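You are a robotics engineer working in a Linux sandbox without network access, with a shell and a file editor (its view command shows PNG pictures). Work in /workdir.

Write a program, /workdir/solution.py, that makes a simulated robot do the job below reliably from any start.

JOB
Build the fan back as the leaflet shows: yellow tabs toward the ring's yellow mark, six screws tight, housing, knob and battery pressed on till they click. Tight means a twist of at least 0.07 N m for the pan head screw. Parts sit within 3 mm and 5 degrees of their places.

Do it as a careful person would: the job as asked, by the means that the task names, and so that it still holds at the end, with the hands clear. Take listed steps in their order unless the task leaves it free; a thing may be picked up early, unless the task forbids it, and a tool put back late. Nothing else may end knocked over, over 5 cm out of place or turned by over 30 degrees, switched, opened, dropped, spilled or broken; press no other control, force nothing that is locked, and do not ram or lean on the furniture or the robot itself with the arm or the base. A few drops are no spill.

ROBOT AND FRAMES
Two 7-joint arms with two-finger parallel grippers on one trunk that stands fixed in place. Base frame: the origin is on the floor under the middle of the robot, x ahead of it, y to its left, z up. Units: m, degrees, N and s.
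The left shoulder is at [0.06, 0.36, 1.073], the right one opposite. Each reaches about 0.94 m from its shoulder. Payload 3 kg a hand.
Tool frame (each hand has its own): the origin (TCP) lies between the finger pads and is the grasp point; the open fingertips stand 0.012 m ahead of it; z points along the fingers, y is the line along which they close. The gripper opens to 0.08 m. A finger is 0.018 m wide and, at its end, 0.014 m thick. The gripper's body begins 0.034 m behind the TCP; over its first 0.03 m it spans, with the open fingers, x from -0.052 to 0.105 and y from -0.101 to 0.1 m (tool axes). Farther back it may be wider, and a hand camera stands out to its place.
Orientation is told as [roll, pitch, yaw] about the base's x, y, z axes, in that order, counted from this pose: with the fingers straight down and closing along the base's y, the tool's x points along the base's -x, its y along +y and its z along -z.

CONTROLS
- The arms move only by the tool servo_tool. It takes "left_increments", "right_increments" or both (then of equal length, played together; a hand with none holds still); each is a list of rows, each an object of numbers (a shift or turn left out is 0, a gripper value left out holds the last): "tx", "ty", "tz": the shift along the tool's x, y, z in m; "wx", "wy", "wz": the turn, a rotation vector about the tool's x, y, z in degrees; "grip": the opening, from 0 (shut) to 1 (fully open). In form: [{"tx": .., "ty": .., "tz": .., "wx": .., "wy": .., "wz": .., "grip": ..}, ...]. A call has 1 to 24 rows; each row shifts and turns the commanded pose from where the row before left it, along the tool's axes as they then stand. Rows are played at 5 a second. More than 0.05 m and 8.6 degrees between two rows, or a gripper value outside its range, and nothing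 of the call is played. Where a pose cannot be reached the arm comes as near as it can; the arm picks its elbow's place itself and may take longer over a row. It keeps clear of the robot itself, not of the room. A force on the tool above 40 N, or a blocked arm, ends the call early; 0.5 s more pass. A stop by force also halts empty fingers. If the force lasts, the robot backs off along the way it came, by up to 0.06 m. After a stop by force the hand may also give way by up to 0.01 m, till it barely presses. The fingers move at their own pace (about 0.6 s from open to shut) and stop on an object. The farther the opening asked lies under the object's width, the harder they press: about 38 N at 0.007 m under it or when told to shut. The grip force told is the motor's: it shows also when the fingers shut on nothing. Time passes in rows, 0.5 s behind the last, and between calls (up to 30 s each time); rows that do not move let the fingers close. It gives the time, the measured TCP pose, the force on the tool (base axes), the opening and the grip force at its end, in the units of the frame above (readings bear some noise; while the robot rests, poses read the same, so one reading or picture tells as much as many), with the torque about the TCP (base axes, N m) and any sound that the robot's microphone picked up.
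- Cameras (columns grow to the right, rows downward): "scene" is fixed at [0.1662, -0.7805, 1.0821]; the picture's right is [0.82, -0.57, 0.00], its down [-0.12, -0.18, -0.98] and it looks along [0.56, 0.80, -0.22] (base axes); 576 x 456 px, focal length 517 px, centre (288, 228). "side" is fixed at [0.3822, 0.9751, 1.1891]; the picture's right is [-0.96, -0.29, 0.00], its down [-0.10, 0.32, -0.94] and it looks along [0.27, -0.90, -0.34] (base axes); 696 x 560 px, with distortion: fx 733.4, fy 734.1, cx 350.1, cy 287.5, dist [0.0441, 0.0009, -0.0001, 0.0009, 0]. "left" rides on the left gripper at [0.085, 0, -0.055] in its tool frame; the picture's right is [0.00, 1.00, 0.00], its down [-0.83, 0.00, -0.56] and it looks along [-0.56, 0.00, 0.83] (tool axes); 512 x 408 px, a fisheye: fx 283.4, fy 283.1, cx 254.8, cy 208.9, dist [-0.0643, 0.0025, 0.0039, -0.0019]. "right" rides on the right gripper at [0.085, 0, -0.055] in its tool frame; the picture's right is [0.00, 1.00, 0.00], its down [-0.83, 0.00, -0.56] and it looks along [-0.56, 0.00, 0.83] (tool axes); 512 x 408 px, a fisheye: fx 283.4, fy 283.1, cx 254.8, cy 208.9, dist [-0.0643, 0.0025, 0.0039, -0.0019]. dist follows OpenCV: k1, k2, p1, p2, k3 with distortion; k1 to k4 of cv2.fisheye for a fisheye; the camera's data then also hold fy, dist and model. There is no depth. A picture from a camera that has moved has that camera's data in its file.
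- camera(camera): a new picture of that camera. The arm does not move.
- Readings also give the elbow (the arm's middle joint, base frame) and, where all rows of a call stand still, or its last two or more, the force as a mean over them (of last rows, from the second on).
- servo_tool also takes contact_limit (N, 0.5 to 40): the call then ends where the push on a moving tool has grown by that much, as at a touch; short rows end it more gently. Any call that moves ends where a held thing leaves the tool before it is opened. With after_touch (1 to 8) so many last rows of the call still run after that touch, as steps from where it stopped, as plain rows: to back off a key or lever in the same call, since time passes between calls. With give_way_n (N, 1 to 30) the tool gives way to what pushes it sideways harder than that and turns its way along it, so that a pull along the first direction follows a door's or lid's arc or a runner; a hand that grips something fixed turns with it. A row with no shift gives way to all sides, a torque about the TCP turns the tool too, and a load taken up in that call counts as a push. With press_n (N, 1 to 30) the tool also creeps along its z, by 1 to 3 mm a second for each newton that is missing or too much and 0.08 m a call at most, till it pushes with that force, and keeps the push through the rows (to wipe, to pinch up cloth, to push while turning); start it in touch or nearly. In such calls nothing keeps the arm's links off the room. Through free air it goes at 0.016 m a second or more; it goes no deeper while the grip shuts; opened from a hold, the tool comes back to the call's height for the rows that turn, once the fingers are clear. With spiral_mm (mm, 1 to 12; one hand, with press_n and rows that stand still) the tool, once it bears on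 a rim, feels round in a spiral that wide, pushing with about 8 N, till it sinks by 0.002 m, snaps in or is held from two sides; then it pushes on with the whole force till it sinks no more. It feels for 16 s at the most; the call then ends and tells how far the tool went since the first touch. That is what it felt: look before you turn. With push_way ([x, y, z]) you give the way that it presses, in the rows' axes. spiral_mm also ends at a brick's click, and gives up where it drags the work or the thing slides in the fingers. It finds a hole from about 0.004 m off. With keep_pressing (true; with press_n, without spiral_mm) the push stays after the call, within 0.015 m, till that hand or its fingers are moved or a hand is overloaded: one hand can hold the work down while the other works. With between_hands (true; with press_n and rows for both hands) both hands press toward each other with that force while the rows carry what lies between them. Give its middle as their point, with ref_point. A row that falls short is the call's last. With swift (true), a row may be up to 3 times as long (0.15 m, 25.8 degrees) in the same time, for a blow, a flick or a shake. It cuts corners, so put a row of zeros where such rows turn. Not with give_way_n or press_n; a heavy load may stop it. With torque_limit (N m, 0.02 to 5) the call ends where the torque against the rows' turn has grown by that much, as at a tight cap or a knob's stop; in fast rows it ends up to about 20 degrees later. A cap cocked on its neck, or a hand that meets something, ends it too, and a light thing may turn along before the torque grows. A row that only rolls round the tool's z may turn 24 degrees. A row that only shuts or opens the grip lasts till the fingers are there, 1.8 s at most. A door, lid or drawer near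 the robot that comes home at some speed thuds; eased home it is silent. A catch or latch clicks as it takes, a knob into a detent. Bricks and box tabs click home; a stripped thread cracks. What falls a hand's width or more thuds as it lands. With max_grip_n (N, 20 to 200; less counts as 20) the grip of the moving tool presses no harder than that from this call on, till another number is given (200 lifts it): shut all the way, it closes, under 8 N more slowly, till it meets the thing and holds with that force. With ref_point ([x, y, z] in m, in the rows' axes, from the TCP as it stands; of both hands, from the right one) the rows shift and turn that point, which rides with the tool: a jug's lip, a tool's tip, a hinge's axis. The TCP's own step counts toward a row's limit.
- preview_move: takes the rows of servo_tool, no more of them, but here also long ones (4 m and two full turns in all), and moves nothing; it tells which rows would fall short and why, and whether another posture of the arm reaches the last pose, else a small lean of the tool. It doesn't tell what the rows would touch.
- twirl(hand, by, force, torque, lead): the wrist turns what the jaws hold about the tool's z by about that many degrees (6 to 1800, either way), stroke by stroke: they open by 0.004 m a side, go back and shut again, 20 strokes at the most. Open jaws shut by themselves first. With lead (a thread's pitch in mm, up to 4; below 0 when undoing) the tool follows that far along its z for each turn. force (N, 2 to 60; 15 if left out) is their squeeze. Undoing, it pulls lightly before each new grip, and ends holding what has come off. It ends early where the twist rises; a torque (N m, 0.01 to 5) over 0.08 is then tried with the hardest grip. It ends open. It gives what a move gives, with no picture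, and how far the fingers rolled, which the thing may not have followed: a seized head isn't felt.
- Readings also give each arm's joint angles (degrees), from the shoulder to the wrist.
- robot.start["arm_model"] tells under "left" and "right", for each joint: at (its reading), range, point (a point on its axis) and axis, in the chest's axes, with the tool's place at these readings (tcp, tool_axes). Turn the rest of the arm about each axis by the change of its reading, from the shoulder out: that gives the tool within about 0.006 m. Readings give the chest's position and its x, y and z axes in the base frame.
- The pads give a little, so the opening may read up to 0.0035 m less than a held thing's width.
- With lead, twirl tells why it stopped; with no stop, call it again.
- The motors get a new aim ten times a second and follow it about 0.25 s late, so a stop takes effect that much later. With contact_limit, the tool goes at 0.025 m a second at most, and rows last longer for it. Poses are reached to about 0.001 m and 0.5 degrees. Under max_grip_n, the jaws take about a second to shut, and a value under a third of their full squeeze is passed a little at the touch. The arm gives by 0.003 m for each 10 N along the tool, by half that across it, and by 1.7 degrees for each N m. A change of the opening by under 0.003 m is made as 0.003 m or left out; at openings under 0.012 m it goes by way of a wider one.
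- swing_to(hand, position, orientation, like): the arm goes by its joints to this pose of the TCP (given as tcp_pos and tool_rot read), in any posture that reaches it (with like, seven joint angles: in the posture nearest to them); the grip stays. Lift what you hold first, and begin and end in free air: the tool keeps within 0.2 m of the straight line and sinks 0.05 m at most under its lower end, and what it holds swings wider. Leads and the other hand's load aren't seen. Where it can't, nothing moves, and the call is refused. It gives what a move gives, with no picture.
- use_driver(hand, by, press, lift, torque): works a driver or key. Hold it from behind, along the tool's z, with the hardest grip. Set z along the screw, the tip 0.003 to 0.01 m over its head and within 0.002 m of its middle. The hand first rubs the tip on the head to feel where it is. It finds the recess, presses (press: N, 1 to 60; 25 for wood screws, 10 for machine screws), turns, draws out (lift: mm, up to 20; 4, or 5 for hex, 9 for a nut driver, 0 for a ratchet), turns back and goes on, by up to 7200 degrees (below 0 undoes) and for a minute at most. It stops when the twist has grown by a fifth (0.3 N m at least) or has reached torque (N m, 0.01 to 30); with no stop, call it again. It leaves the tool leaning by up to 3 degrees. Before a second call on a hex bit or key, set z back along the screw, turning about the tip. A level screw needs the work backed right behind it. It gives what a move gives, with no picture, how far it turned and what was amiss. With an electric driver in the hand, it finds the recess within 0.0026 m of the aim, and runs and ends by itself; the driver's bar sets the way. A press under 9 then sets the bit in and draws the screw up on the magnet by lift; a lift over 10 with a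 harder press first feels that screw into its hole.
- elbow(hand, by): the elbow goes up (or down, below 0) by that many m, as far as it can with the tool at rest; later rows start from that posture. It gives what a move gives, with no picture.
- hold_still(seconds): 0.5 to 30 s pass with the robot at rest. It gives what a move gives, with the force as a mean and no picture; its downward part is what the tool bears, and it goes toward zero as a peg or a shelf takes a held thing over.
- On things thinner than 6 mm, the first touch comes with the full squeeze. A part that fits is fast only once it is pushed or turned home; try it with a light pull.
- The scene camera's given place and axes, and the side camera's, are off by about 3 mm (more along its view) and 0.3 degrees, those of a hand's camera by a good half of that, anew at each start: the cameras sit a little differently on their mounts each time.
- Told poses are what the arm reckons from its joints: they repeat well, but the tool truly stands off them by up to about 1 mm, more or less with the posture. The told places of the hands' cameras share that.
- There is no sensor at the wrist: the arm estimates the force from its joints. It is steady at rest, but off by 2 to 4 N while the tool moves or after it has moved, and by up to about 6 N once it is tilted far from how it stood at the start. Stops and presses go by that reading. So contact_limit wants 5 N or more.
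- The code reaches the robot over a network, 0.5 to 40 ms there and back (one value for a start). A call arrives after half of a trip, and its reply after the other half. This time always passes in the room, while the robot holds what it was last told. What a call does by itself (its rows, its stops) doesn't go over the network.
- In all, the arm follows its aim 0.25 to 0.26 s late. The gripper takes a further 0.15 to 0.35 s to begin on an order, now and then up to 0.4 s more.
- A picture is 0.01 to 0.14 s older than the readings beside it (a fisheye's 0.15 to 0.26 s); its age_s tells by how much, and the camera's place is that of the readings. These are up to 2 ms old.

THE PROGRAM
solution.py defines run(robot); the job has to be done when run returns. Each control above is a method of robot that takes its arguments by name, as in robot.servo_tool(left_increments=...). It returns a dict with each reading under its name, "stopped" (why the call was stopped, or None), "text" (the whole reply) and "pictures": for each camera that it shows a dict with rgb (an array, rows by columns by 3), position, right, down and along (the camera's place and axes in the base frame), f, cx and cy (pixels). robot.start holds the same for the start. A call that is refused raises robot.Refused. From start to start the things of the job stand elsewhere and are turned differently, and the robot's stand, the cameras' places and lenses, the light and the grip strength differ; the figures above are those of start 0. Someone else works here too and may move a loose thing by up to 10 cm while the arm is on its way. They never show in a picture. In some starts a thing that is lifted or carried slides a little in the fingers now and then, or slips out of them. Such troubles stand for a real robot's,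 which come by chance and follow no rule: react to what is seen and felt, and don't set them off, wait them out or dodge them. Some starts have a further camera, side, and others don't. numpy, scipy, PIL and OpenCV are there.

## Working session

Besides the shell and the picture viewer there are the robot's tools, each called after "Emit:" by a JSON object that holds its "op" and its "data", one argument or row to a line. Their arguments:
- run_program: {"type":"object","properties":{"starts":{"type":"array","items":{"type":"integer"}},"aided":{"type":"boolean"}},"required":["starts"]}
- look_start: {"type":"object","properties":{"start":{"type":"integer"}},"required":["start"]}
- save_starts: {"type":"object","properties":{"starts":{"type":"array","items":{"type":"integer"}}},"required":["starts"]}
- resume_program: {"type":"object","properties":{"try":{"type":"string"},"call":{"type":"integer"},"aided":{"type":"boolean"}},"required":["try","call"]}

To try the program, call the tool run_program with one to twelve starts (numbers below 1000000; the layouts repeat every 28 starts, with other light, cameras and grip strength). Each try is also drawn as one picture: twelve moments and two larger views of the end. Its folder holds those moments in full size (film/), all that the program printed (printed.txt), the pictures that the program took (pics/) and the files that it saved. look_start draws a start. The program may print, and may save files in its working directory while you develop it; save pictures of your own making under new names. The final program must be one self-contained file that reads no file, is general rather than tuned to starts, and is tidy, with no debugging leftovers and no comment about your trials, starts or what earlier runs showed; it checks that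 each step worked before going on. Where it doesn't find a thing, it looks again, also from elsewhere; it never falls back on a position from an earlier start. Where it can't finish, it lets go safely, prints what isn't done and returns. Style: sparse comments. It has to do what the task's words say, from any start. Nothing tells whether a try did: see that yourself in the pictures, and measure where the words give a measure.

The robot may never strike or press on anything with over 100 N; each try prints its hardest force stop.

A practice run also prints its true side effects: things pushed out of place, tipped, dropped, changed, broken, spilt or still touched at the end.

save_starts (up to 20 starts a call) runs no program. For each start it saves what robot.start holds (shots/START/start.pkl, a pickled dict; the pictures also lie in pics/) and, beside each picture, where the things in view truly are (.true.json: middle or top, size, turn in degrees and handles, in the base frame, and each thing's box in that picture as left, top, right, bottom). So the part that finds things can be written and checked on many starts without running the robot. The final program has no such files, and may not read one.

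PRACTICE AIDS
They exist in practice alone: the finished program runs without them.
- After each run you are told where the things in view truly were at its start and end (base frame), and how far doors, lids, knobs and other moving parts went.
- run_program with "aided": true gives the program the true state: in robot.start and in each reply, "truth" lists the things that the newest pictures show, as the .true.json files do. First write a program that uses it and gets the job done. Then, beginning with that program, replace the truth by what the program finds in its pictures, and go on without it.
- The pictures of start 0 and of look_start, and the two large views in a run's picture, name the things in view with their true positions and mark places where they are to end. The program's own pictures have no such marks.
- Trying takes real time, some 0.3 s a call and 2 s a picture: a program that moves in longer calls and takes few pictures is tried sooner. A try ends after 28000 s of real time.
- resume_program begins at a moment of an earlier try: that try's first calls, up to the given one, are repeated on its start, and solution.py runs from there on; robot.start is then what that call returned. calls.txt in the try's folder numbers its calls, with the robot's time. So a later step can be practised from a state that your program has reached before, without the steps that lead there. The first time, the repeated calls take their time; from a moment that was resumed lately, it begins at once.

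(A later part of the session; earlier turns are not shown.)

```bash
cd /workdir && cat prog/f_job.py prog/z_dev.py
```

```text
# What each part is mounted on, and its pose in that.
SEATS = {
    'guard': ('ring', pose((0, 0, 0.023))), 'handle': ('guard', pose((-0.08, 0, 0.07))),
    'housing': ('guard', pose((0.014, 0, 0.0585))), 'knob': ('housing', pose((-0.036, 0, 0.024))),
    'battery': ('housing', pose((0.021, 0, 0.024))),
}
# The mouths of the screw holes in the guard's frame.
RING_HOLES = [(x, y, 0.0065) for x, y in product((0.0919, -0.0919), repeat=2)]
HANDLE_HOLES = [(-0.07, y, 0.0723) for y in (-0.045, 0.045)]
STANDING_DEPTH, TIGHT_DEPTH = 0.008, 0.012


class Job(Workplace):
    def __init__(self, robot):
        super().__init__(robot)
        self.tight, self.mounted = set(), set()
        self.outdated = False

    def build(self):
        if 'ring' not in self.things:
            self.attempt(self.find_ring)
            self.attempt(self.survey)
        if 'guard' not in self.mounted:
            for _ in self.screws:
                self.attempt(self.stand_screw_ahead)
            self.attempt(self.clear_jig)
        self.attempt(self.mount, 'guard')
        self.fasten(RING_HOLES)
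        if 'handle' not in self.mounted:
            self.attempt(self.present, HANDLE_HOLES)
        self.attempt(self.mount, 'handle')
        self.fasten(HANDLE_HOLES)
        self.attempt(self.turn_fan, 0)
        for name in ('housing', 'knob', 'battery'):
            self.attempt(self.mount, name)

    def left_to_do(self):
        names = [name for name in SEATS if name not in self.mounted]
        return names + [f'{6 - len(self.tight)} of the screws'] * (len(self.tight) < 6)

    def attempt(self, step, *arguments):
        for number in range(6):
            try:
                if number:
                    self.recover()
                note('step', step.__name__, arguments)
                return step(*arguments)
            except Setback as setback:
                print(f'{step.__name__}: {setback}')
                self.outdated |= isinstance(setback, NoGrasp)
        raise GiveUp(f'{step.__name__} keeps failing')

    def recover(self):
        hand, load = self.hand, self.load()
        if load is not None and hand.width < hand.grasp.widths[0]:
            load.put(load.pose)
            load, self.outdated = None, True
        if load is None:
            hand.grip(hand.width + 0.01)
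        hand.lift(0.03)
        if load is not None:
            self.put_away(load)
        if self.outdated:
            self.survey()
            self.outdated = False

    # Taking and leaving things

    def next_move(self, candidates, goals):
        """One of the candidates, a plan for it, and whether that plan leads straight to a goal."""
        ranked = sorted(((thing, self.direct(thing, goals)) for thing in candidates),
                        key=lambda pair: min(pair[1].cost, 9) + apart(pair[0].pose, goals[0]))
        for thing, direct in ranked:
            if direct.cost > 5 and thing.carrier is None and thing.kind != 'driver':
                detour = self.detour(thing, goals)
                if detour.cost + 2.5 < direct.cost:
                    return thing, detour, False
            if direct.hand:
                return thing, direct, True
        for thing in candidates:
            hemmed_in = self.difficulty(thing, self.all_but(thing))
            for part in self.loose_parts():
                if self.difficulty(thing, self.all_but(thing, part)) < hemmed_in - 2:
                    room = Thing('room', pose((*thing.place[:2], BENCH)), [lathe([(0, 110), (20, 110)])])
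                    detour = self.detour(part, later=[room, Thing('guard', self.fan_pose(0))])
                    if detour.hand:
                        return part, detour, False
        return None

    def fetch(self, candidates, goals):
        """Takes one of the candidates in a grasp that suits a goal, shifting things on the mat first if need be."""
        for _ in range(8):
            move = self.next_move(candidates, goals)
            if move is None:
                raise NoGrasp(f'no grasp suits the {candidates[0].kind}')
            thing, plan, straight = move
            note('plan', thing, plan, straight)
            if self.pick_up(thing, plan):
                if straight:
                    return thing
                self.set_down(thing, plan.goal)
        raise Setback(f'the {candidates[0].kind} never came to lie well')

    def clear_jig(self):
        """Moves away what would be hard to take with the guard on the ring."""
        guard = Thing('guard', self.fan_pose(0))
        for thing in self.loose_parts()[1:] + self.loose_screws():
            others = self.all_but(thing)
            if self.difficulty(thing, [*others, guard]) > self.difficulty(thing, others) + 2.5:
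                plan = self.detour(thing, later=[guard])
                note('plan', thing, plan, False)
                if plan.hand:
                    if not self.pick_up(thing, plan):
                        raise Setback(f'the {thing.kind} has moved')
                    self.set_down(thing, plan.goal)

    def pick_up(self, thing, plan):
        """False if the last look shows that the plan no longer holds."""
        hand, grasp = plan.hand, plan.grasp
        self.use(hand)
        planned, on_floor = thing.pose @ grasp.before, thing in self.loose_screws()
        if thing.kind == 'driver':
            self.update(self['stand'], self.look(apply(thing.pose, (0, 0, 0.22)), planned, 0.06))
            thing.put(levelled(self['stand'].pose @ DRIVER_SEAT, thing.place[2]))
        else:
            self.confirm(self['guard'] if thing.carrier is self['guard'] else thing, planned)
        tool = thing.pose @ grasp.before
        if apart(tool, planned) > 0.012 or angle_between(tool, planned) > 20 or np.isinf(
                Relief(self.all_but(thing)).rate(hand, tool[None], grasp.opening)[0]):
            return False
        hand.grip(grasp.opening)
        self.descend(shifted(tool, UP * 0.002 * on_floor))
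        if on_floor:
            hand.lower(tool[2, 3] - 0.0025, 0.001, 5)
            hand.follow(at_height(hand.aim, hand.pose[2, 3] + 0.0002))
        hand.grip(0)
        note('gripped', thing, grasp)
        if not grasp.widths[0] < hand.width < grasp.widths[1]:
            raise Setback(f'the grasp on the {thing.kind} failed')
        thing.local, thing.carrier, hand.grasp = inverse(grasp.after), hand, grasp
        hand.lift(0.075 if thing.kind == 'driver' else 0.02, 0.01)
        self.check_hold()
        return True

    def confirm(self, thing, near):
        if not self.observe(thing, near):
            if thing.carrier is self['block']:
                self.screws.remove(thing)
            self.outdated = True
            raise Setback(f'the {thing.kind} is not where it should be')

    def check_hold(self):
        if self.hand.width < self.hand.grasp.widths[0]:
            raise Setback(f'the {self.load().kind} slipped out')

    def choose(self, thing, goals):
        """The index of the goal that suits the grasp on the thing best."""
        costs = Relief(self.all_but(thing)).rate(self.hand, goals @ inverse(thing.local), release_of(self.hand.grasp))
        if np.isinf(costs.min()):
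            raise Setback(f'the {thing.kind} cannot be taken to its place')
        return np.argmin(costs + angle_between(goals, thing.pose) / 400)

    def bring(self, thing, goal, gap):
        size = radius_of(thing.solids) / 2
        self.descend(shifted(goal @ inverse(thing.local), UP * gap), apply(thing.local, [(size, 0, 0), (-size, 0, 0)]))
        self.check_hold()
        note('brought', thing, goal)

    def sink(self, thing, goal, beyond=0.002, pace=0.002):
        """Lowers a held thing till it touches; tells how far it stays above the goal."""
        self.hand.lower((goal @ inverse(thing.local))[2, 3] - beyond, pace)
        note('sunk', thing, goal)
        return (thing.pose - goal)[2, 3]

    def feel_in(self, thing, goal, force, spiral):
        """Pushes a held thing down, feeling round for the way in; tells how far it stays above the goal."""
        self.hand.press(force, spiral_mm=spiral)
        note('felt', thing, goal)
        return (thing.pose - goal)[2, 3]

    def let_go(self, thing, frame, carrier=None):
        self.check_hold()
        self.hand.grip(release_of(self.hand.grasp))
        thing.put(frame, carrier)
        self.hand.lift(0.045 if thing.kind == 'driver' else 0.025, 0.012)

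    def set_down(self, thing, goal):
        self.bring(thing, goal, 0.004)
        if self.sink(thing, goal) > 0.004:
            raise Setback(f'the {thing.kind} does not reach the mat')
        self.let_go(thing, goal)

    def put_away(self, thing):
        if thing.kind == 'driver':
            return self.return_driver()
        if self['ring'].rides_on(thing):
            return self.lower_fan(180 * round(wrap(yaw_of(thing.pose) - yaw_of(self['jig'].pose)) / 180))
        relief = Relief(self.all_but(thing))
        for places in self.free_places(thing, relief):
            held = places if attitude(thing.kind, thing.local) == thing.kind else np.array(
                [pinch((*place[:2, 3] * 1000, BENCH * 1000 + 9), yaw_of(place), 20) @ thing.local for place in places])
            costs = relief.rate(self.hand, held @ inverse(thing.local), release_of(self.hand.grasp))
            if costs.min() < 4:
                self.bring(thing, held[costs.argmin()], 0.004)
                self.sink(thing, held[costs.argmin()], 0.012)
                return self.let_go(thing, places[costs.argmin()])
        raise Setback(f'there is no room for the {thing.kind}')

    # Screws

    def stand_screw(self):
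        """Stands a loose screw in the block, where it can be taken by its head."""
        block = self['block']
        holes = [np.array(hole) / 1000 for hole in BLOCK_HOLES]
        holes = [hole for hole in holes
                 if all(length((screw.local[:3, 3] - hole)[:2]) > 0.01 for screw in self.screws if screw.carrier is block)]
        seats = np.vstack([any_yaw(pose(hole - UP * 0.0035), 20) for hole in holes])
        screw = self.fetch(self.loose_screws(), block.pose @ seats)
        seat = seats[self.choose(screw, block.pose @ seats)]
        self.update(block, self.look(apply(block.pose, seat[:3, 3]), block.pose @ seat @ inverse(screw.local), 0.13))
        self.insert(screw, block, seat, 0.0035)
        self.confirm(screw, self.hand.aim)
        if screw.carrier is not block:
            raise Setback('the screw does not stand in the block')

    def stand_screw_ahead(self):
        with suppress(NoGrasp):
            if self.loose_screws():
                self.stand_screw()

    def insert(self, screw, base, seat, depth):
        goal = base.pose @ seat
        self.bring(screw, goal, depth + 0.0025)
        if self.sink(screw, goal, 0.0035 - depth, 0.001) > depth - 0.0025:
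            self.feel_in(screw, goal, 5, 4)
        if self.sink(screw, goal, 0.0015, 0.0015) > max(depth - 0.005, 0.0015):
            raise Setback('the screw did not find the hole')
        self.let_go(screw, shifted(goal, UP * (depth - STANDING_DEPTH)), base)

    def hole_seats(self, hole):
        return any_yaw(pose(hole - UP * 0.007))

    def seat_screw(self, hole, via):
        """Puts a screw into the hole. If it is far from the block, the hands pass it on in the hole `via`."""
        guard, seats = self['guard'], self.hole_seats(hole)
        if hole in self.seated:
            return
        if via and via not in self.seated:
            self.seat_screw(via, None)
        elif not via and not self.ready_screws():
            self.stand_screw()
        screw = self.fetch([self.seated[via]] if via else self.ready_screws(), guard.pose @ seats)
        seat = seats[self.choose(screw, guard.pose @ seats)]
        self.update(guard, self.look(apply(guard.pose, hole), guard.pose @ seat @ inverse(screw.local), 0.16), hole)
        self.insert(screw, guard, seat, 0.007)

    def ready_screws(self):
        return [screw for screw in self.screws if screw.carrier is self['block']]

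    @property
    def seated(self):
        return {hole: screw for hole in RING_HOLES + HANDLE_HOLES for screw in self.screws
                if screw.carrier is self['guard'] and length(screw.local[:2, 3] - hole[:2]) < 0.01}

    def driver_goals(self, guard_pose, hole):
        return any_yaw(pose(apply(guard_pose, hole) + UP * 0.005))

    def within_reach(self, holes, guard_pose):
        """Those holes that can be served with the guard in that pose, each with the hole to pass its screw on in."""
        guard = self['guard']
        actual, guard.local = guard.local, inverse(guard.carrier.pose) @ guard_pose
        relief, guard.local = Relief(self.all_but(self['driver'], *self.screws)), actual
        sources = np.array([self['block'].pose @ pose((0, 0, 0.012))] + [guard_pose @ pose(hole - UP * 0.008) for hole in holes])
        seating = np.array([[plan.cost for plan in self.plan(sources, guard_pose @ self.hole_seats(hole),
                                                             GRASPS['standing screw'], relief)] for hole in holes])
        seating[:, 1:] += seating[:, 0] + 1.5
        driving = [self.plan(self['driver'].pose[None], self.driver_goals(guard_pose, hole), GRASPS['driver'], relief)[0].cost
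                   for hole in holes]
        note('reach', seating, driving)
        return {hole: [None, *holes][costs.argmin()] for hole, costs, cost in zip(holes, seating, driving)
                if costs.min() < 8 and cost < 4}

    def fasten(self, holes):
        while holes := [hole for hole in holes if hole not in self.tight]:
            near = self.within_reach(holes, self['guard'].pose)
            if not near:
                self.attempt(self.present, holes)
            for hole in sorted(near, key=lambda hole: near[hole] is None):
                self.attempt(self.seat_screw, hole, near[hole])
            for hole in near:
                self.attempt(self.tighten, hole)
            self.attempt(self.return_driver)

    def tighten(self, hole):
        driver, guard = self['driver'], self['guard']
        if driver.carrier is None:
            self.fetch([driver], self.driver_goals(guard.pose, hole))
        hand, choice = self.hand, self.choose(driver, self.driver_goals(guard.pose, hole))
        self.bring(driver, self.driver_goals(guard.pose, hole)[choice], 0.016)
        if not self.sight_tip(hole):
            raise Setback('the screw is not to be seen under the driver')
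        head = self.find_recess(self.driver_goals(guard.pose, hole)[choice])
        clicked = any('click' in hand.press(14, 8)['text'] for _ in range(5) if driver.place[2] > head - 0.0088)
        note('driven', driver, self.driver_goals(guard.pose, hole)[choice])
        home = driver.place[2] < apply(guard.pose, hole)[2] + 0.005 or driver.place[2] < head - 0.006
        self.draw_out(hole)
        if not (clicked and home):
            raise Setback('the screw is not tight')
        self.seated[hole].local = pose(hole - UP * TIGHT_DEPTH)
        self.tight.add(hole)
        self['ring'].put(guard.pose @ inverse(SEATS['guard'][1]), guard)

    def sight_tip(self, hole):
        view = self.hand.picture()
        return self.update(self['driver'], view) and self.update(self['guard'], view, hole)

    def find_recess(self, goal):
        """Dabs at a screw's head until the bit sinks into the recess; tells the height of the head."""
        hand, driver = self.hand, self['driver']
        places = plane_points(goal[:3, 3], (0.012, 0.012), 0.0005, 0)[..., :2].reshape(-1, 2)
        hand.follow(shifted(goal @ inverse(driver.local), UP * 0.012))
        target, dabs = goal[:2, 3] + 0.003 * hand.aim[:2, 1], []
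        tip = driver.place
        for _ in range(24):
            hand.follow(shifted(hand.aim, np.append(target - tip[:2], 0)))
            touched = hand.lower((goal @ inverse(driver.local))[2, 3] - 0.0035, 0.0015, 5)
            tip = driver.place
            note('dab', np.round((tip - goal[:3, 3]) * 1000, 1), touched)
            dabs.append((tip[:2], tip[2] if touched else 0))
            head, odds = max(BENCH, *(height for _, height in dabs)), np.exp(-length(places - goal[:2, 3]) / 0.0012)
            if 0.0011 < head - dabs[-1][1] < 0.0036:
                driver.put(shifted(driver.pose, (goal[:3, 3] - tip) * (1, 1, 0)), hand)
                return head
            for place, height in dabs:
                nearest, farthest = [(1.3, 5.6), (0, 1.3), (5, 99)][np.digitize(head - height, (0.0011, 0.0036))]
                odds[np.abs(length(places - place) * 2000 - nearest - farthest) > farthest - nearest] *= 0.03
            target = places[ndimage.gaussian_filter(odds.reshape(49, 49), 1.5).argmax()]
            hand.lift(max(head, goal[2, 3] + 0.005) + 0.004 - tip[2])
        raise Setback('the bit did not find the recess')

    def draw_out(self, hole):
        """Eases the twist off the bit, or else it would lift the fan."""
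        hand, guard = self.hand, self['guard']
        tip, down = self['driver'].place, hand.aim[2, 3]
        guard.put(shifted(guard.pose, (tip - apply(guard.pose, hole)) * (1, 1, 0)), guard.carrier)
        rest = guard.local
        for _ in range(4):
            hand.lift(0.006)
            for _ in range(4):
                hand.follow(swivelled(hand.aim, tip, UP * np.copysign(5, hand.reading('wrist_torque')[2] + 0.2)))
                note('twist', hand.reading('wrist_torque')[2])
                if abs(hand.reading('wrist_torque')[2]) < 0.3:
                    break
            for wiggle in (2, -2, 2, -2, 2, -2):
                hand.follow(shifted(swivelled(hand.aim, tip, UP * wiggle), UP * 0.0025))
                note('lift', hand.reading('wrist_torque')[2], hand.reading('contact_force')[2].round())
            if self.update(guard, hand.picture(), hole) and apart(guard.local, rest) < 0.004:
                return
            guard.local = rest
            hand.lower(down - 0.002)
        raise GiveUp('the bit sticks in a screw')

    def return_driver(self):
        driver, goal = self['driver'], self['stand'].pose @ DRIVER_SEAT
        if driver.carrier is None:
            return
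        for offset in sorted(product(np.arange(-2, 3) * 0.003, repeat=2), key=length):
            self.bring(driver, shifted(goal, (*offset, 0)), 0.068)
            if self.sink(driver, goal, -0.05) < 0.054 and self.sink(driver, goal, 0.008, 0.005) < 0.012:
                return self.let_go(driver, goal)
            self.hand.lift(goal[2, 3] + 0.082 - driver.place[2])
        raise Setback('the driver does not go into its stand')

    # The fan and its parts

    def fan_pose(self, yaw):
        return self['jig'].pose @ flat((0, 0, 0.012), yaw) @ SEATS['guard'][1]

    def present(self, holes):
        """Turns the fan round in its jig if the holes are out of reach."""
        for yaw in sorted((0, 180), key=lambda yaw: angle_between(self.fan_pose(yaw), self['guard'].pose)):
            if self.tight and len(self.within_reach(holes, self.fan_pose(yaw))) == len(holes):
                return self.turn_fan(yaw)
        raise GiveUp('a screw hole is out of reach')

    def turn_fan(self, yaw):
        guard, goal = self['guard'], self.fan_pose(yaw)
        if angle_between(goal, guard.pose) > 90:
            choices = [grasp for grasp in GRASPS['guard'] if 'handle' not in self.mounted or grasp.before[0, 0] > 0.5]
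            plan = self.plan(guard.pose[None], goal[None], choices, Relief(self.all_but(guard)))[0]
            note('plan', guard, plan, True)
            if plan.hand is None or not self.pick_up(guard, plan):
                raise Setback('no grasp suits the fan')
            self.lower_fan(yaw)

    def lower_fan(self, yaw):
        guard, goal = self['guard'], self.fan_pose(yaw)
        self.bring(guard, goal, 0.022)
        self.nestle(guard, goal)
        self.let_go(guard, goal, self['jig'])
        self.observe(guard, self.hand.aim)

    def nestle(self, thing, goal):
        if self.sink(thing, goal) > 0.0015:
            self.feel_in(thing, goal, 6, 3)
            if self.sink(thing, goal) > 0.0018:
                raise Setback(f'the {thing.kind} does not sit down')

    def mount(self, name):
        if name in self.mounted:
            return
        part, base, seat = self[name], self[SEATS[name][0]], SEATS[name][1]
        seats = any_yaw(seat) if name == 'knob' else seat[None]
        if name == 'guard':
            self.update(base, self.overlook(base.place, 'left', -0.05, 0, 0, 10))
            self['jig'].put(at_height(base.pose, BENCH))
        self.fetch([part], base.pose @ seats)
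        seat = seats[self.choose(part, base.pose @ seats)]
        tool = base.pose @ seat @ inverse(part.local)
        view = self.look(tool[:3, 3], tool, 0.13)
        self.update(base, view)
        goal = base.pose @ seat
        self.bring(part, goal, 0.019 if name == 'housing' else 0.012)
        if name in ('guard', 'handle'):
            self.nestle(part, goal)
        else:
            self.snap_on(part, goal)
        self.let_go(part, goal, self['jig'] if name == 'guard' else base)
        self.observe(part, self.hand.aim)
        self.mounted.add(name)

    def snap_on(self, part, goal):
        self.sink(part, goal, 0)
        for force in (28, 30, 30):
            self.feel_in(part, goal, force, 4)
            if 'heard: snap' in self.link.reply['text']:
                return
        raise Setback(f'the {part.kind} did not click')


def run(robot):
    job = Job(robot)
    try:
        job.build()
    except GiveUp as reason:
        print(f'Stopped, since {reason}. Not done: {", ".join(job.left_to_do())}.')
        job.outdated = False
        job.recover()
    for hand in job.hands.values():
        job.park(hand)


import pickle, base64, zlib, sys, traceback, time
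DEV = {'job': None, 'log': open('log.txt', 'w'), 'views': [], 'states': [], 'events': [], 'calls': 0, 'truth': {}}
NAMES = {'control housing': 'housing', 'domed wire guard': 'guard', 'electric cross screwdriver': 'driver', 'pan head screw': 'screw', 'ribbed speed knob': 'knob', 'short carry handle': 'handle', 'small battery': 'battery', 'rim ring': 'ring'}
MID = {'housing': .0165, 'guard': .037, 'driver': .153, 'screw': .009, 'knob': .0085, 'handle': .023, 'battery': .022, 'ring': .016}
def mm(v): return (np.asarray(v) * 1000).round(1).tolist()
def log(*a):
    print('%d %.0f' % (DEV['calls'], DEV['job'].link.reply['clock']), *a, file=DEV['log'], flush=True)
def err(thing, frame=None):
    frame = thing.pose if frame is None else frame; T = DEV['job'].link.reply.get('truth', [])
    if thing.kind == 'driver':
        return ['tiperr %s ax %s' % (mm(np.array(t['pivot']) - frame[:3, 3]), t['axis'][:2] + [t['now']]) for t in T if t['name'].endswith('shaft')]
    c = apply(frame, (0, 0, MID.get(thing.kind, 0))); T = [t for t in T if NAMES.get(t['name']) == thing.kind]
    if not T: return ''
    t = min(T, key=lambda t: length(t['centre'] - c))
    return 'err %s yaw %.1f tilt %s' % (mm(t['centre'] - c), 0 if thing.kind in ('screw', 'knob') else wrap(t.get('yaw', 0) - yaw_of(frame)), t.get('tilt'))
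def state(J):
    ref = lambda c: None if c is None else c.side if isinstance(c, Hand) else c.kind
    return dict(things=[(t.kind, t.local, ref(t.carrier)) for t in J.all_but()], foreign=J.foreign, hand=J.hand.side,
                hands={k: (h.aim, h.lens_shift, tuple(h.grasp) if h.grasp else None) for k, h in J.hands.items()}, calls=DEV['calls'],
                sets={k: set(v) for k, v in vars(J).items() if isinstance(v, set)}, start={k: v for k, v in J.link.reply.items() if k != 'pictures'})
def restore(J, s):
    L = [Thing(k, l, [] if k == 'backdrop' else None) for k, l, _ in s['things']]
    J.things = {t.kind: t for t in L if t.kind != 'screw'}; J.screws = [t for t in L if t.kind == 'screw']
    for t, (_, _, c) in zip(L, s['things']): t.carrier = {**J.hands, **J.things}.get(c)
    J.floor = plane_points(J['jig'].place, (0.45, 0.7), 0.005, BENCH); J.foreign = s['foreign']
    J['backdrop'].solids = backdrop(J.floor, J.foreign, J['jig'].place[0] + 0.16)
    J.hand = J.hands[s['hand']]; vars(J).update({k: set(v) for k, v in s['sets'].items()})
    for k, (a, l, g) in s['hands'].items(): h = J.hands[k]; h.aim, h.lens_shift, h.grasp = a, l, g and Grasp(*g)
def note(what, *a):
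    J = DEV['job']; h = J.hand
    if what == 'step':
        log('STEP', *a); DEV['states'].append({**state(J), 'step': a})
        if a[0] == STOP: raise KeyboardInterrupt
    elif what == 'plan': log(' plan', attitude(a[0].kind, a[0].pose), mm(a[0].place), a[1].hand and a[1].hand.side, '%.1f' % a[1].cost, 'direct' if a[2] else 'detour', a[1].hand and tool_angles(a[0].pose @ a[1].grasp.before).round())
    elif what == 'update':
        log('  see', a[0].kind, 'v%d' % a[1].number, '%.2f' % a[3], *([] if a[2] is None else [mm(a[2][:3, 3] - a[0].place), '%.1f' % wrap(yaw_of(a[2]) - yaw_of(a[0].pose)), err(a[0], a[2])]), DEV.pop('fit', ''))
        DEV['events'].append(dict(what=what, index=J.all_but().index(a[0]), view=a[1].number, frame=a[2], score=a[3], **state(J)))
    elif what == 'picture': DEV['events'].append(dict(what=a[0], view=a[1].number, **state(J))); log('  picture', a[0], a[1].number)
    elif what == 'gripped': log('  gripped w %.1f' % (h.width * 1000), 'z %.1f' % ((h.pose - a[0].pose @ a[1].before)[2, 3] * 1000), err(a[0], h.pose @ inverse(a[1].after)))
    elif what in ('brought', 'sunk', 'felt', 'driven'):
        log('  ' + what, mm(a[0].place - a[1][:3, 3]), 'F', h.reading('contact_force').round().tolist(), h.reading('wrist_torque').round(2).tolist() if what == 'driven' else '', 'w %.1f' % (h.width * 1000), err(a[0]), tool_angles(h.pose).round() if what == 'brought' else '')
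    elif what == 'swung':
        d = h.reading('joint angles') - a[1]
        if np.abs(d).max() > 6 or apart(h.pose, a[0]) > .003: log('  swung off', d.round(), mm(apart(h.pose, a[0])))
    elif what == 'route':
        if len(a[0]) > 2: log('  route via', len(a[0]) - 2)
    elif what == 'screws': log('  screws', [(round(float(s), 2), *([] if f is None else [attitude('screw', f)[0], *(apply(f, (0, 0, .009))[:2] * 1000).round().astype(int).tolist()])) for f, s in a[0]])
    elif what == 'screw fit': DEV['fit'] = [float(x) for x in a[0]]
    else: log(' ', what, *[np.round(x, 1).tolist() if what == 'reach' else x for x in a])
_call, _picture, _init, _run, _print = Link.call, Hand.picture, Job.__init__, run, print
def call(self, name, **k):
    DEV['calls'] += 1; r = _call(self, name, **k)
    for t in r.get('truth', []): DEV['truth'][t['name']] = t
    x = [l for l in r['text'].split('\n') if 'heard' in l or 'reach' in l or 'stopped' in l and 'as much as was asked' not in l]
    if x: log('   !', ' / '.join(x).replace('; the commanded pose is now the measured one', '')[:170])
    return r
def picture(self):
    v = _picture(self); v.number = len(DEV['views'])
    DEV['views'].append(dict(pictures={self.side: self.link.reply['pictures'][self.side]}, opening=v.opening, shift=self.lens_shift, truth=self.link.reply.get('truth', [])))
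    return v
def init(self, robot):
    s = RESUME and pickle.loads(zlib.decompress(base64.b64decode(RESUME)))
    if s: robot.start.update({**s['start'], **robot.start})
    _init(self, robot); DEV['job'] = self
    if s: restore(self, s); DEV['calls'] = s['calls']
def print(*a, **k):
    if not k: log('PRINT', *a)
    _print(*a, **k)
Link.call, Hand.picture, Job.__init__ = call, picture, init
def run(robot):
    t = time.process_time()
    try: _run(robot)
    except KeyboardInterrupt: pass
    except Exception: print(traceback.format_exc()[-900:])
    log('END cpu %.0f' % (time.process_time() - t)); DEV['states'].append({**state(DEV['job']), 'step': ('end',)})
    pickle.dump({k: DEV[k] for k in ('states', 'events', 'truth')}, open('states.pkl', 'wb'))
    for v in DEV['views']:
        for p in v['pictures'].values(): p['rgb'] = cv2.imencode('.jpg', np.ascontiguousarray(p['rgb']), [1, 97, cv2.IMWRITE_JPEG_SAMPLING_FACTOR, cv2.IMWRITE_JPEG_SAMPLING_FACTOR_444])[1]
    pickle.dump(DEV['views'], open('views.pkl', 'wb'))
```

```bash
cd /workdir && W=900 ./lgs 031_start2 | head -30; cat dry.py; cat w.py; ls
```

```text
742 mount ('guard',)
742 present ([(-.07 -.045 .0723) (-.07 .045 .0723)],) | reach [[0 1.5 1.5] [0 1.5 1.5]] [0 0]
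742 mount ('handle',) | plan handle [768.9 -127.8 750] left 2.3 direct [-29 -11 -3] | route via 1 | see handle v0 .65 [-2.6 -2.6 0] 0 err [1.8 2.4 0] yaw -.4 | gripped w 11.9 z -.4 err [.7 -1.9 2.4] yaw -.4 tilt 5 | see guard v1 .65 [-.8 .5 0] .8 err [.6 1.2 0] yaw .1 | brought [-.1 .1 11.8] F [-1 0 -1] w 11.9 err [1.5 -2.1 2.2] yaw -.7 tilt 5 [-29 -11 6] | sunk [.5 -.7 2.3] F [-2 1 0] w 11.9 err [2 -2.2 1.7] yaw -.8 tilt 5 | felt [-.4 2.2 -3.1] F [3 1 3] w 11.9 err [.8 -4.3 4.1] yaw -.1 tilt 5 | sunk [-1.4 1.8 -3.3] F [2 1 1] w 11.9 err [.9 -3.9 5.3] yaw -.1 tilt 5 | see handle v2 .64 [-7.1 -.8 0] -2.6 err [6.5 -1 2] yaw -.2 tilt 6 | reach [[.7 3.4 3.4] [.7 3.4 3.4]] [.6 .6]
772 seat_screw ((-.07 -.045 .0723) None) | plan standing screw [591.2 -135 762] left .8 direct [0 0 -60] | see block v3 .72 [-1.8 .3 0] .2 | see screw v3 .95 [0 0 0] .2 err [.6 -.3 0] [.77 .81 .77 .95] | gripped w 7.8 z .3 err [1.1 0 -.3] tilt 3 | see guard v4 .57 [-.7 3 0] 0 err [.3 -1.8 0] yaw .1 | brought [.4 .1 9.7] F [-1 0 3] w 7.8 err [-.2 0 0] tilt 3 [0 0 75] | sunk [0 .2 9.7] F [-2 1 2] w 7.8 err [.1 .9 0] tilt 3 | felt [-.3 -1.9 6.5] F [2 1 4] w 7.8 err [-.5 1.1 1.2] tilt 11 | sunk [-.8 -2.4 6.4] F [0 0 0] w 7.8 err [-.1 1.6 1.3] tilt 13 | PRINT seat_screw: the screw did not find the hole | brought [-.3 -.2 3.8] F [0 -2 1] w 7.8 err [-1.3 -.5 .4] tilt 11 [0 20 150] | sunk [.1 -.3 0] F [0 0 3] w 7.8 err [-1.7 -.4 .2] tilt 11
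801 seat_screw ((-.07 -.045 .0723) None) | plan standing screw [589.4 -164.7 762] left .7 direct [0 0 0] | see block v5 .73 [.5 -1.1 0] 0 | see screw v5 .96 [0 0 0] -.1 err [.1 .8 0] [.82 .82 .81 .96] | gripped w 7.8 z .6 err [-.3 .6 -.6] tilt 3 | see guard v6 .56 [-1.8 .9 0] 0 err [.1 -1.7 0] yaw .1 | brought [-.2 .3 9.3] F [0 0 2] w 7.8 err [.2 -.1 -.6] tilt 2 [0 0 75] | sunk [.4 .2 8.1] F [0 0 2] w 7.8 err [-.4 0 -.4] tilt 2 | felt [-.3 -2.8 -1.4] F [-1 -1 1] w 7.8 err [.3 0 -.9] | sunk [-.3 -2.8 -1.4] F [-1 0 1] w 7.8 err [.3 0 -.9]
824 seat_screw ((-.07 .045 .0723) None) | plan lying screw [681.6 -120.6 751.8] left 3.9 detour [0 15 150] | see screw v7 .91 [-.8 -.1 0] 140 err [-.8 -.5 -.5] tilt 80 [.71 .91 .61] | plan lying screw [680.9 -120.8 751.8] left 1.5 detour [0 15 140] | see screw v8 .93 [-.1 .4 0] 2.5 err [-.3 -.8 -.5] tilt 80 [.93 .73 .66] | gripped w 7.5 z -.4 err [.9 .5 -.1] tilt 80 | brought [.3 -.1 3.6] F [-1 -1 0] w 7.5 err [.7 .3 -.1] tilt 79 [0 15 150] | sunk [-.1 -.1 -.1] F [-1 0 4] w 7.5 err [1.1 .3 -.4] tilt 80 | plan lying screw [431.6 -160.6 751.8] left 0 direct [0 45 150] | see screw v9 .93 [1.9 2.6 0] 14.9 err [0 -.3 -.5] tilt 80 [.93 .83 .68] | gripped w 7.8 z -.4 err [-.4 .4 .9] tilt 82 | see block v10 .75 [.7 0 0] -.2 | brought [-.4 -.4 5.6] F [0 -2 0] w 7.8 err [0 -.7 .9] tilt 3 [0 -34 0] | sunk [.1 -.8 2.6] F [0 -1 1] w 7.8 err [-.5 -.3 .9] tilt 3 | felt [5.4 .8 -1] F [7 -1 6] w 7.8 err 
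912 seat_screw ((-.07 .045 .0723) None) | plan standing screw [590.2 -165.9 762] right .7 direct [0 0 0] | see block v21 .70 [.8 .1 0] -.3 [.88 .83 .81 .76] | see screw v21 .87 [605.7 -195.9 776] -179.8 err [2.3 .9 -3] tilt 25 [.85 .83 .87 .81] | PRINT seat_screw: no grasp suits the screw
944 seat_screw ((-.07 .045 .0723) None) | plan standing screw [590.8 -165.9 762] right .7 direct [0 0 0] | see block v30 .70 [-.2 -.2 0] 0 [.87 .83 .81 .76] | see screw v30 .86 [605.4 -196.2 776] 179.9 err [2.6 1.2 -3] tilt 25 [.83 .83 .86 .8] | PRINT seat_screw: no grasp suits the screw
976 seat_screw ((-.07 .045 .0723) None) | plan standing screw [590.6 -166.1 762] right .7 direct [0 0 0] | see block v39 .70 [.1 0 0] .1 [.87 .83 .81 .77] | see screw v39 .88 [606 -196.2 776] 179.8 err [2 1.2 -3] tilt 25 [.85 .82 .88 .82] | PRINT seat_screw: no grasp suits the screw
1008 seat_screw ((-.07 .045 .0723) None) | plan standing screw [590.8 -166.1 762] right .7 direct [0 0 0] | see block v48 .70 [.2 0 0] 0 [.9 .83 .8 .76] | see screw v48 .86 [606.2 -196.1 776] 180 err [1.8 1.1 -3] tilt 25 [.84 .84 .86 .8] | PRINT seat_screw: no grasp suits the screw
1040 seat_screw ((-.07 .045 .0723) None) | plan standing screw [591 -166 762] right .7 direct [0 0 0] | see block v57 .71 [-.2 0 0] 0 [.88 .81 .78 .73] | see screw v57 .85 [605.8 -195.8 776] 180 err [2.2 .8 -3] tilt 25 [.83 .85 .85 .79] | PRINT seat_screw: no grasp suits the screw | PRINT Stopped since seat_screw keeps failing Not done: housing knob battery 2 of the screws. | END cpu 144

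from w import *
import lib, tr, types
class Fake:
    class Refused(Exception): pass
    def __init__(s,start): s.start=start; s.t=0; s.calls=0; s.short=0
    def setp(s,h,T,q=None):
        q,ok=h.chain.solve(T[None],0,h.reading('joint angles') if q is None else q); s.short+=not ok[0]
        s.T[h.side]=T
        return {h.side+'_tcp_pos':T[:3,3],h.side+'_tool_rot':tool_angles(T),h.side+'_joint angles':q[0],'stopped':None,'text':'heard: snap click'}
    def servo_tool(s,**k):
        side='left' if 'left_increments' in k else 'right'; h=s.job.hands[side]; T=s.T[side]; o={}
        for r in k[side+'_increments']:
            T=T@pose([r.get(a,0) for a in('tx','ty','tz')],turn([r.get(a,0) for a in('wx','wy','wz')])); s.t+=.2
            if 'grip' in r: o[side+'_width']=r['grip']*.08 or s.w; s.t+=.8
        s.t+=.5; s.calls+=1
        return {**s.setp(h,T),**o}
    def swing_to(s,hand,position,orientation,like):
        s.t+=2; return s.setp(s.job.hands[hand],pose(position,tool_axes(*orientation[::-1])),like)
def dry(n,keep=False):
    J=world(n); R=Fake(J.link.reply); J.link.robot=R; R.job=J; R.T={k:h.aim for k,h in J.hands.items()}; C=J['jig'].place; log=[]
    def nt(*a):
        if a[0]=='plan':
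            p=a[2]; log.append('%s%s%s%.1f'%('' if a[3] else '~',attitude(a[1].kind,a[1].pose)[:2],p.hand.side[0].upper() if p.hand else '-',p.cost))
            if p.grasp: R.w=np.mean(p.grasp.widths)
        if a[0]=='route' and len(a[1])>2: log.append('v')
        if a[0]=='reach': J.reach=a
    lib.note=nt
    def pr(*a):
        log.append('['+' '.join(a)+']')
        for t in J.loose_screws(): log.append('%s'%((t.place-C)[:2].round(3)))
        raise GiveUp('')
    lib.print=pr
    Hand.picture=lambda s:None
    J.update=lambda *a:True
    t=time.time()
    try: J.build()
    except GiveUp as e: log.append('GIVEUP '+str(e))
    r='%d %s cpu %ds sim %ds short %d: %s'%(n,C[:2].round(2),time.time()-t,R.t,R.short,' '.join(log)[-900:])
    return (J,r) if keep else r
def why(hand,relief,tools,opening):
    f=relief.gaps(apply(tools,finger_points(opening)))[0]>=-.0005; b=relief.gaps(apply(tools,HAND_POINTS))[0]>=.002
    q,r=hand.chain.solve(tools); r2=hand.chain.solve(shifted(tools,UP*.06))[1]; u=relief.gaps(hand.chain.underside(q))[3]>.01
    return np.select([~r,~r2,~f,~b,~u],['.',',','f','b','u'],'#')
def table(J,thing,choices,frame=None,side='right',extra=(),without=()):
    R=Relief([*J.all_but(thing,*without),*extra]); frame=thing.pose if frame is None else frame; rows={}
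    for g in choices:
        T=frame@g.before; a=tool_angles(T); rows.setdefault(round(a[1]),[]).append((round(a[2])%360,why(J.hands[side],R,T[None],g.opening)[0]))
    for p in sorted(rows): print('   %4d'%p,' '.join('%d%s'%x for x in sorted(rows[p])) if len(rows[p])<9 else ''.join(x[1] for x in sorted(rows[p])))
def draw(J):
    R=Relief(J.all_but()); C=J['jig'].place; c=R.cells(C); im=np.clip((R.layers[0][c[0]-170:c[0]+260,c[1]-400:c[1]+130]-BENCH)/.12,0,1)**.5*255
    return cv2.applyColorMap(im.astype(np.uint8)[::-1,::-1],cv2.COLORMAP_TURBO)
if __name__=='__main__':
    from multiprocessing import Pool
    ns=[int(a) for a in sys.argv[1:]] or range(28)
    if len(ns)==1:
        import cProfile,pstats; p=cProfile.Profile(); print(p.runcall(dry,ns[0])); pstats.Stats(p).sort_stats('cumtime').print_stats(22)
    else:
        for r in Pool(2).imap(dry,ns): print(r,flush=True)
from lib import *
def run_of(n): return sorted(glob.glob(f'/workdir/runs/02[2-5]_start{n}'))[-1].split('/')[-1]
def world(n):
    S=load_states(run_of(n)); J=job_of([s for s in S['states'] if s['step'][0]=='stand_screw_ahead'][0])
    J.screws=[Thing('screw',f) for f in pickle.load(open(f'/workdir/v/screws{n}.pkl','rb'))]; return J
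if __name__=='__main__':
  for n in [int(a) for a in sys.argv[1:]] or range(28):
    try: d=run_of(n)
    except IndexError: continue
    J=world(n); T=truths(pickle.load(open(f'/workdir/runs/{d}/views.pkl','rb'))[:15]); out=[]
    for t in J.all_but():
        if t.kind in T and t.kind!='driver':
            c=apply(t.pose,(0,0,.009)); u=min(T[t.kind],key=lambda u:length(u['centre'][:2]-c[:2])); e=length(u['centre'][:2]-c[:2])*1000
            y=0 if t.kind in('screw','knob') else wrap(u['yaw']-yaw_of(t.pose),180 if t.kind=='battery' else 360)
            if e>3 or abs(y)>2 or t.kind=='screw' and (u['tilt']>150)!=(t.pose[2,2]<-.8): out.append('%s %.0fmm %.0f'%(attitude(t.kind,t.pose),e,y))
    print(n,out,[s[0] for l in open(f'/workdir/runs/{d}/log.txt') if ' screws ' in l for s in eval(l.split('screws')[1])][4:])
build.py
dry.py
ed.py
ev.py
exp
lg
lgs
lib.py
m1.py
meas.py
mont.py
pics
prog
runs
shots
solution.py
src
start0
sv.py
t1.py
t10.py
t11.py
t12.py
t13.py
t14.py
t15.py
t16.py
t17.py
t2.py
t3.py
t4.py
t5.py
t6.py
t7.py
t8.py
t9.py
tr.py
v
w.py
```

View /workdir/start0/pics/000_scene.png

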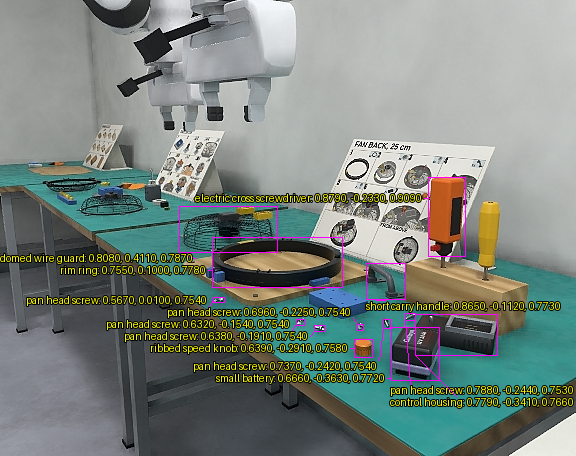

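```bash
cd /workdir && grep -n "" runs/031_start2/calls.txt | sed -n '1,3p' | cut -c1-300; grep -i "spiral" runs/031_start2/calls.txt | cut -c1-60,200-520 | tail -5; grep -h "felt" runs/0{26,28,30,31}*/log.txt | cut -c1-120 | sed 's/\.0//g; s/, / /g' | head -50; cat lib.py | head -40
```

```text
1:1 1.3 s servo_tool
2:2 1.3 s camera
3:3 2.1 s servo_tool
122 190   felt [-0.9 -0.7 -1.3] F [1 0 1] w 7.8 err [-0 -0.5 0.8] yaw 0 tilt 3 
67 128   felt [-0.9 1.7 -1.2] F [-1 -2 1] w 7.8 err [0.9 -0.2 -0.3] yaw 0 tilt 7 
99 180   felt [-3 1.9 -1.3] F [-2 -2 3] w 7.8 err [1.8 -0.9 0.8] yaw 0 tilt 9 
146 255   felt [-2 0.7 -1.2] F [1 -1 1] w 7.8 err [0.9 -0.1 -0.3] yaw 0 tilt 5 
195 330   felt [-1.6 1.4 -1.3] F [0 -2 2] w 7.8 err [0.9 -0.4 -0.2] yaw 0 tilt 2 
292 488   felt [-3.6 0.2 -1.4] F [-3 -3 2] w 7.8 err [2.1 0.2 0.9] yaw 0 tilt 12 
391 639   felt [-0 -1.1 -0.6] F [0 0 3] w 7.8 err [-1 -0.4 -0.9] yaw 0 tilt 1 
430 702   felt [2.1 -0.6 -0.7] F [1 0 -4] w 43.8 err [-0.6 0.1 0.7] yaw 0.2 tilt 0 
457 750   felt [1.9 -1.8 -1.2] F [0 -2 2] w 7.8 err [-0 0.5 -0.3] yaw 0 tilt 0 
486 799   felt [-3.3 -2.7 -1.7] F [1 -2 3] w 7.5 err [0.3 -0.7 0.2] yaw 0 tilt 0 
515 844   felt [-3 -1.9 -0.9] F [0 1 1] w 7.8 err [0.8 -0.1 -0.6] yaw 0 tilt 0 
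544 890   felt [0.8 -4 -2.3] F [-1 -2 0] w 7.5 err [-0.2 0.2 0.8] yaw 0 tilt 0 
670 1087   felt [0.2 -6.2 63.9] F [-1 -3 2]  w 42 ['tiperr [10.2 0.2 0.1] ax [-08 0 -30321.3]'] 
679 1113   felt [-2.3 -6.4 63.8] F [0 -1 -2]  w 42 ['tiperr [10.6 0.4 0.2] ax [-08 0 -32066.3]'] 
691 1140   felt [4.7 -1 63.9] F [-1 -2 0]  w 42 ['tiperr [10.7 -0 0.1] ax [-08 01 -33527.4]'] 
703 1168   felt [5.2 -0.2 64] F [-1 0 1]  w 42 ['tiperr [10.2 0.2 0] ax [-08 -01 -35193.1]'] 
714 1195   felt [-1.2 -5.7 64] F [0 -1 0]  w 42 ['tiperr [10.6 -0.3 0] ax [-08 0 -36904.9]'] 
726 1223   felt [5.1 -1.8 64] F [-2 -3 0]  w 42 ['tiperr [11.2 -0.2 0] ax [-08 0 -38497.2]'] 
703 1098   felt [0.4 -0.1 0.2] F [2 -12 2]  w 42 ['tiperr [-1 0.3 -0.2] ax [-02 03 -11598.2]'] 
764 1202   felt [-0.4 2.2 -3.1] F [3 1 3]  w 11.9 err [0.8 -4.3 4.1] yaw -0.1 tilt 5 
790 1254   felt [-0.3 -1.9 6.5] F [2 1 4]  w 7.8 err [-0.5 1.1 1.2] yaw 0 tilt 11 
821 1321   felt [-0.3 -2.8 -1.4] F [-1 -1 1]  w 7.8 err [0.3 0 -0.9] yaw 0 tilt 0 
875 1419   felt [5.4 0.8 -1] F [7 -1 6]  w 7.8 err [-2.9 0.1 1.5] yaw 0 tilt 25 
import glob, pickle, time, sys
_src = ''.join(open(f).read() for f in sorted(glob.glob('/workdir/prog/[a-y]_*.py')))
open('/workdir/v/whole.py', 'w').write(_src)
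exec(compile(_src, '/workdir/v/whole.py', 'exec'))
def view_of(o, side=None, shift=np.zeros(3)):
    side = side or [k for k in o['pictures']][0]
    v = View(o['pictures'][side], o.get('opening', .08), o.get('shift', shift[side] if isinstance(shift, dict) else shift)); v.side = side
    return v
NAMES = {'control housing': 'housing', 'domed wire guard': 'guard', 'electric cross screwdriver': 'driver', 'pan head screw': 'screw', 'ribbed speed knob': 'knob', 'short carry handle': 'handle', 'small battery': 'battery', 'rim ring': 'ring'}
def truths(P):
    d = {}
    for o in P:
        for t in o['truth']:
            if t['name'] in NAMES: d[(t['name'], tuple(t['centre']))] = t
    out = {}
    for t in d.values(): out.setdefault(NAMES[t['name']], []).append(t)
    return out
SURVEYS = sorted(glob.glob('/workdir/runs/0[12][09]_*/survey.pkl'))
def tile(ims, cols, out='/workdir/v/a.png'):
    h = max(i.shape[0] for i in ims); w = max(i.shape[1] for i in ims)
    ims = [cv2.copyMakeBorder(i, 0, h - i.shape[0], 0, w - i.shape[1], 0) for i in ims]
    while len(ims) % cols: ims.append(ims[0] * 0)
    cv2.imwrite(out, np.vstack([np.hstack(ims[i:i + cols]) for i in range(0, len(ims), cols)]))
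def overlay(v, px, size=380, label='', pad=12):
    lo, hi = px.min(0) - pad, px.max(0) + pad; c = (lo + hi) / 2; s = size / (hi - lo).max()
    M = np.array([[s, 0, size / 2 - s * c[0]], [0, s, size / 2 - s * c[1]]])
    im = cv2.warpAffine((255 * (v.rgb[:, :, ::-1] / 255) ** .75).astype(np.uint8), M, (size, size), flags=cv2.INTER_CUBIC)
    for p in (px - c) * s + size / 2: cv2.circle(im, (int(p[0] * 16), int(p[1] * 16)), 10, (0, 0, 255), -1, cv2.LINE_AA, 4)
    cv2.putText(im, label, (3, 14), 0, .45, (255, 0, 255), 1)
    return im
NOTES = []
def note(*a): NOTES.append(a)

exec(''.join(open('/workdir/prog/z_dev.py').read().split('def restore')[1].split('def note')[0].join(['def restore',''])))
def load_views(d):
    V=pickle.load(open(glob.glob(f'/workdir/runs/{d}/views.pkl')[-1],'rb'))
    for v in V:
        for p in v['pictures'].values(): p['rgb']=cv2.imdecode(p['rgb'],1)
    sh=shifts(d.split('start')[1])
    for v in V: v['shift']=sh[list(v['pictures'])[0]]
```

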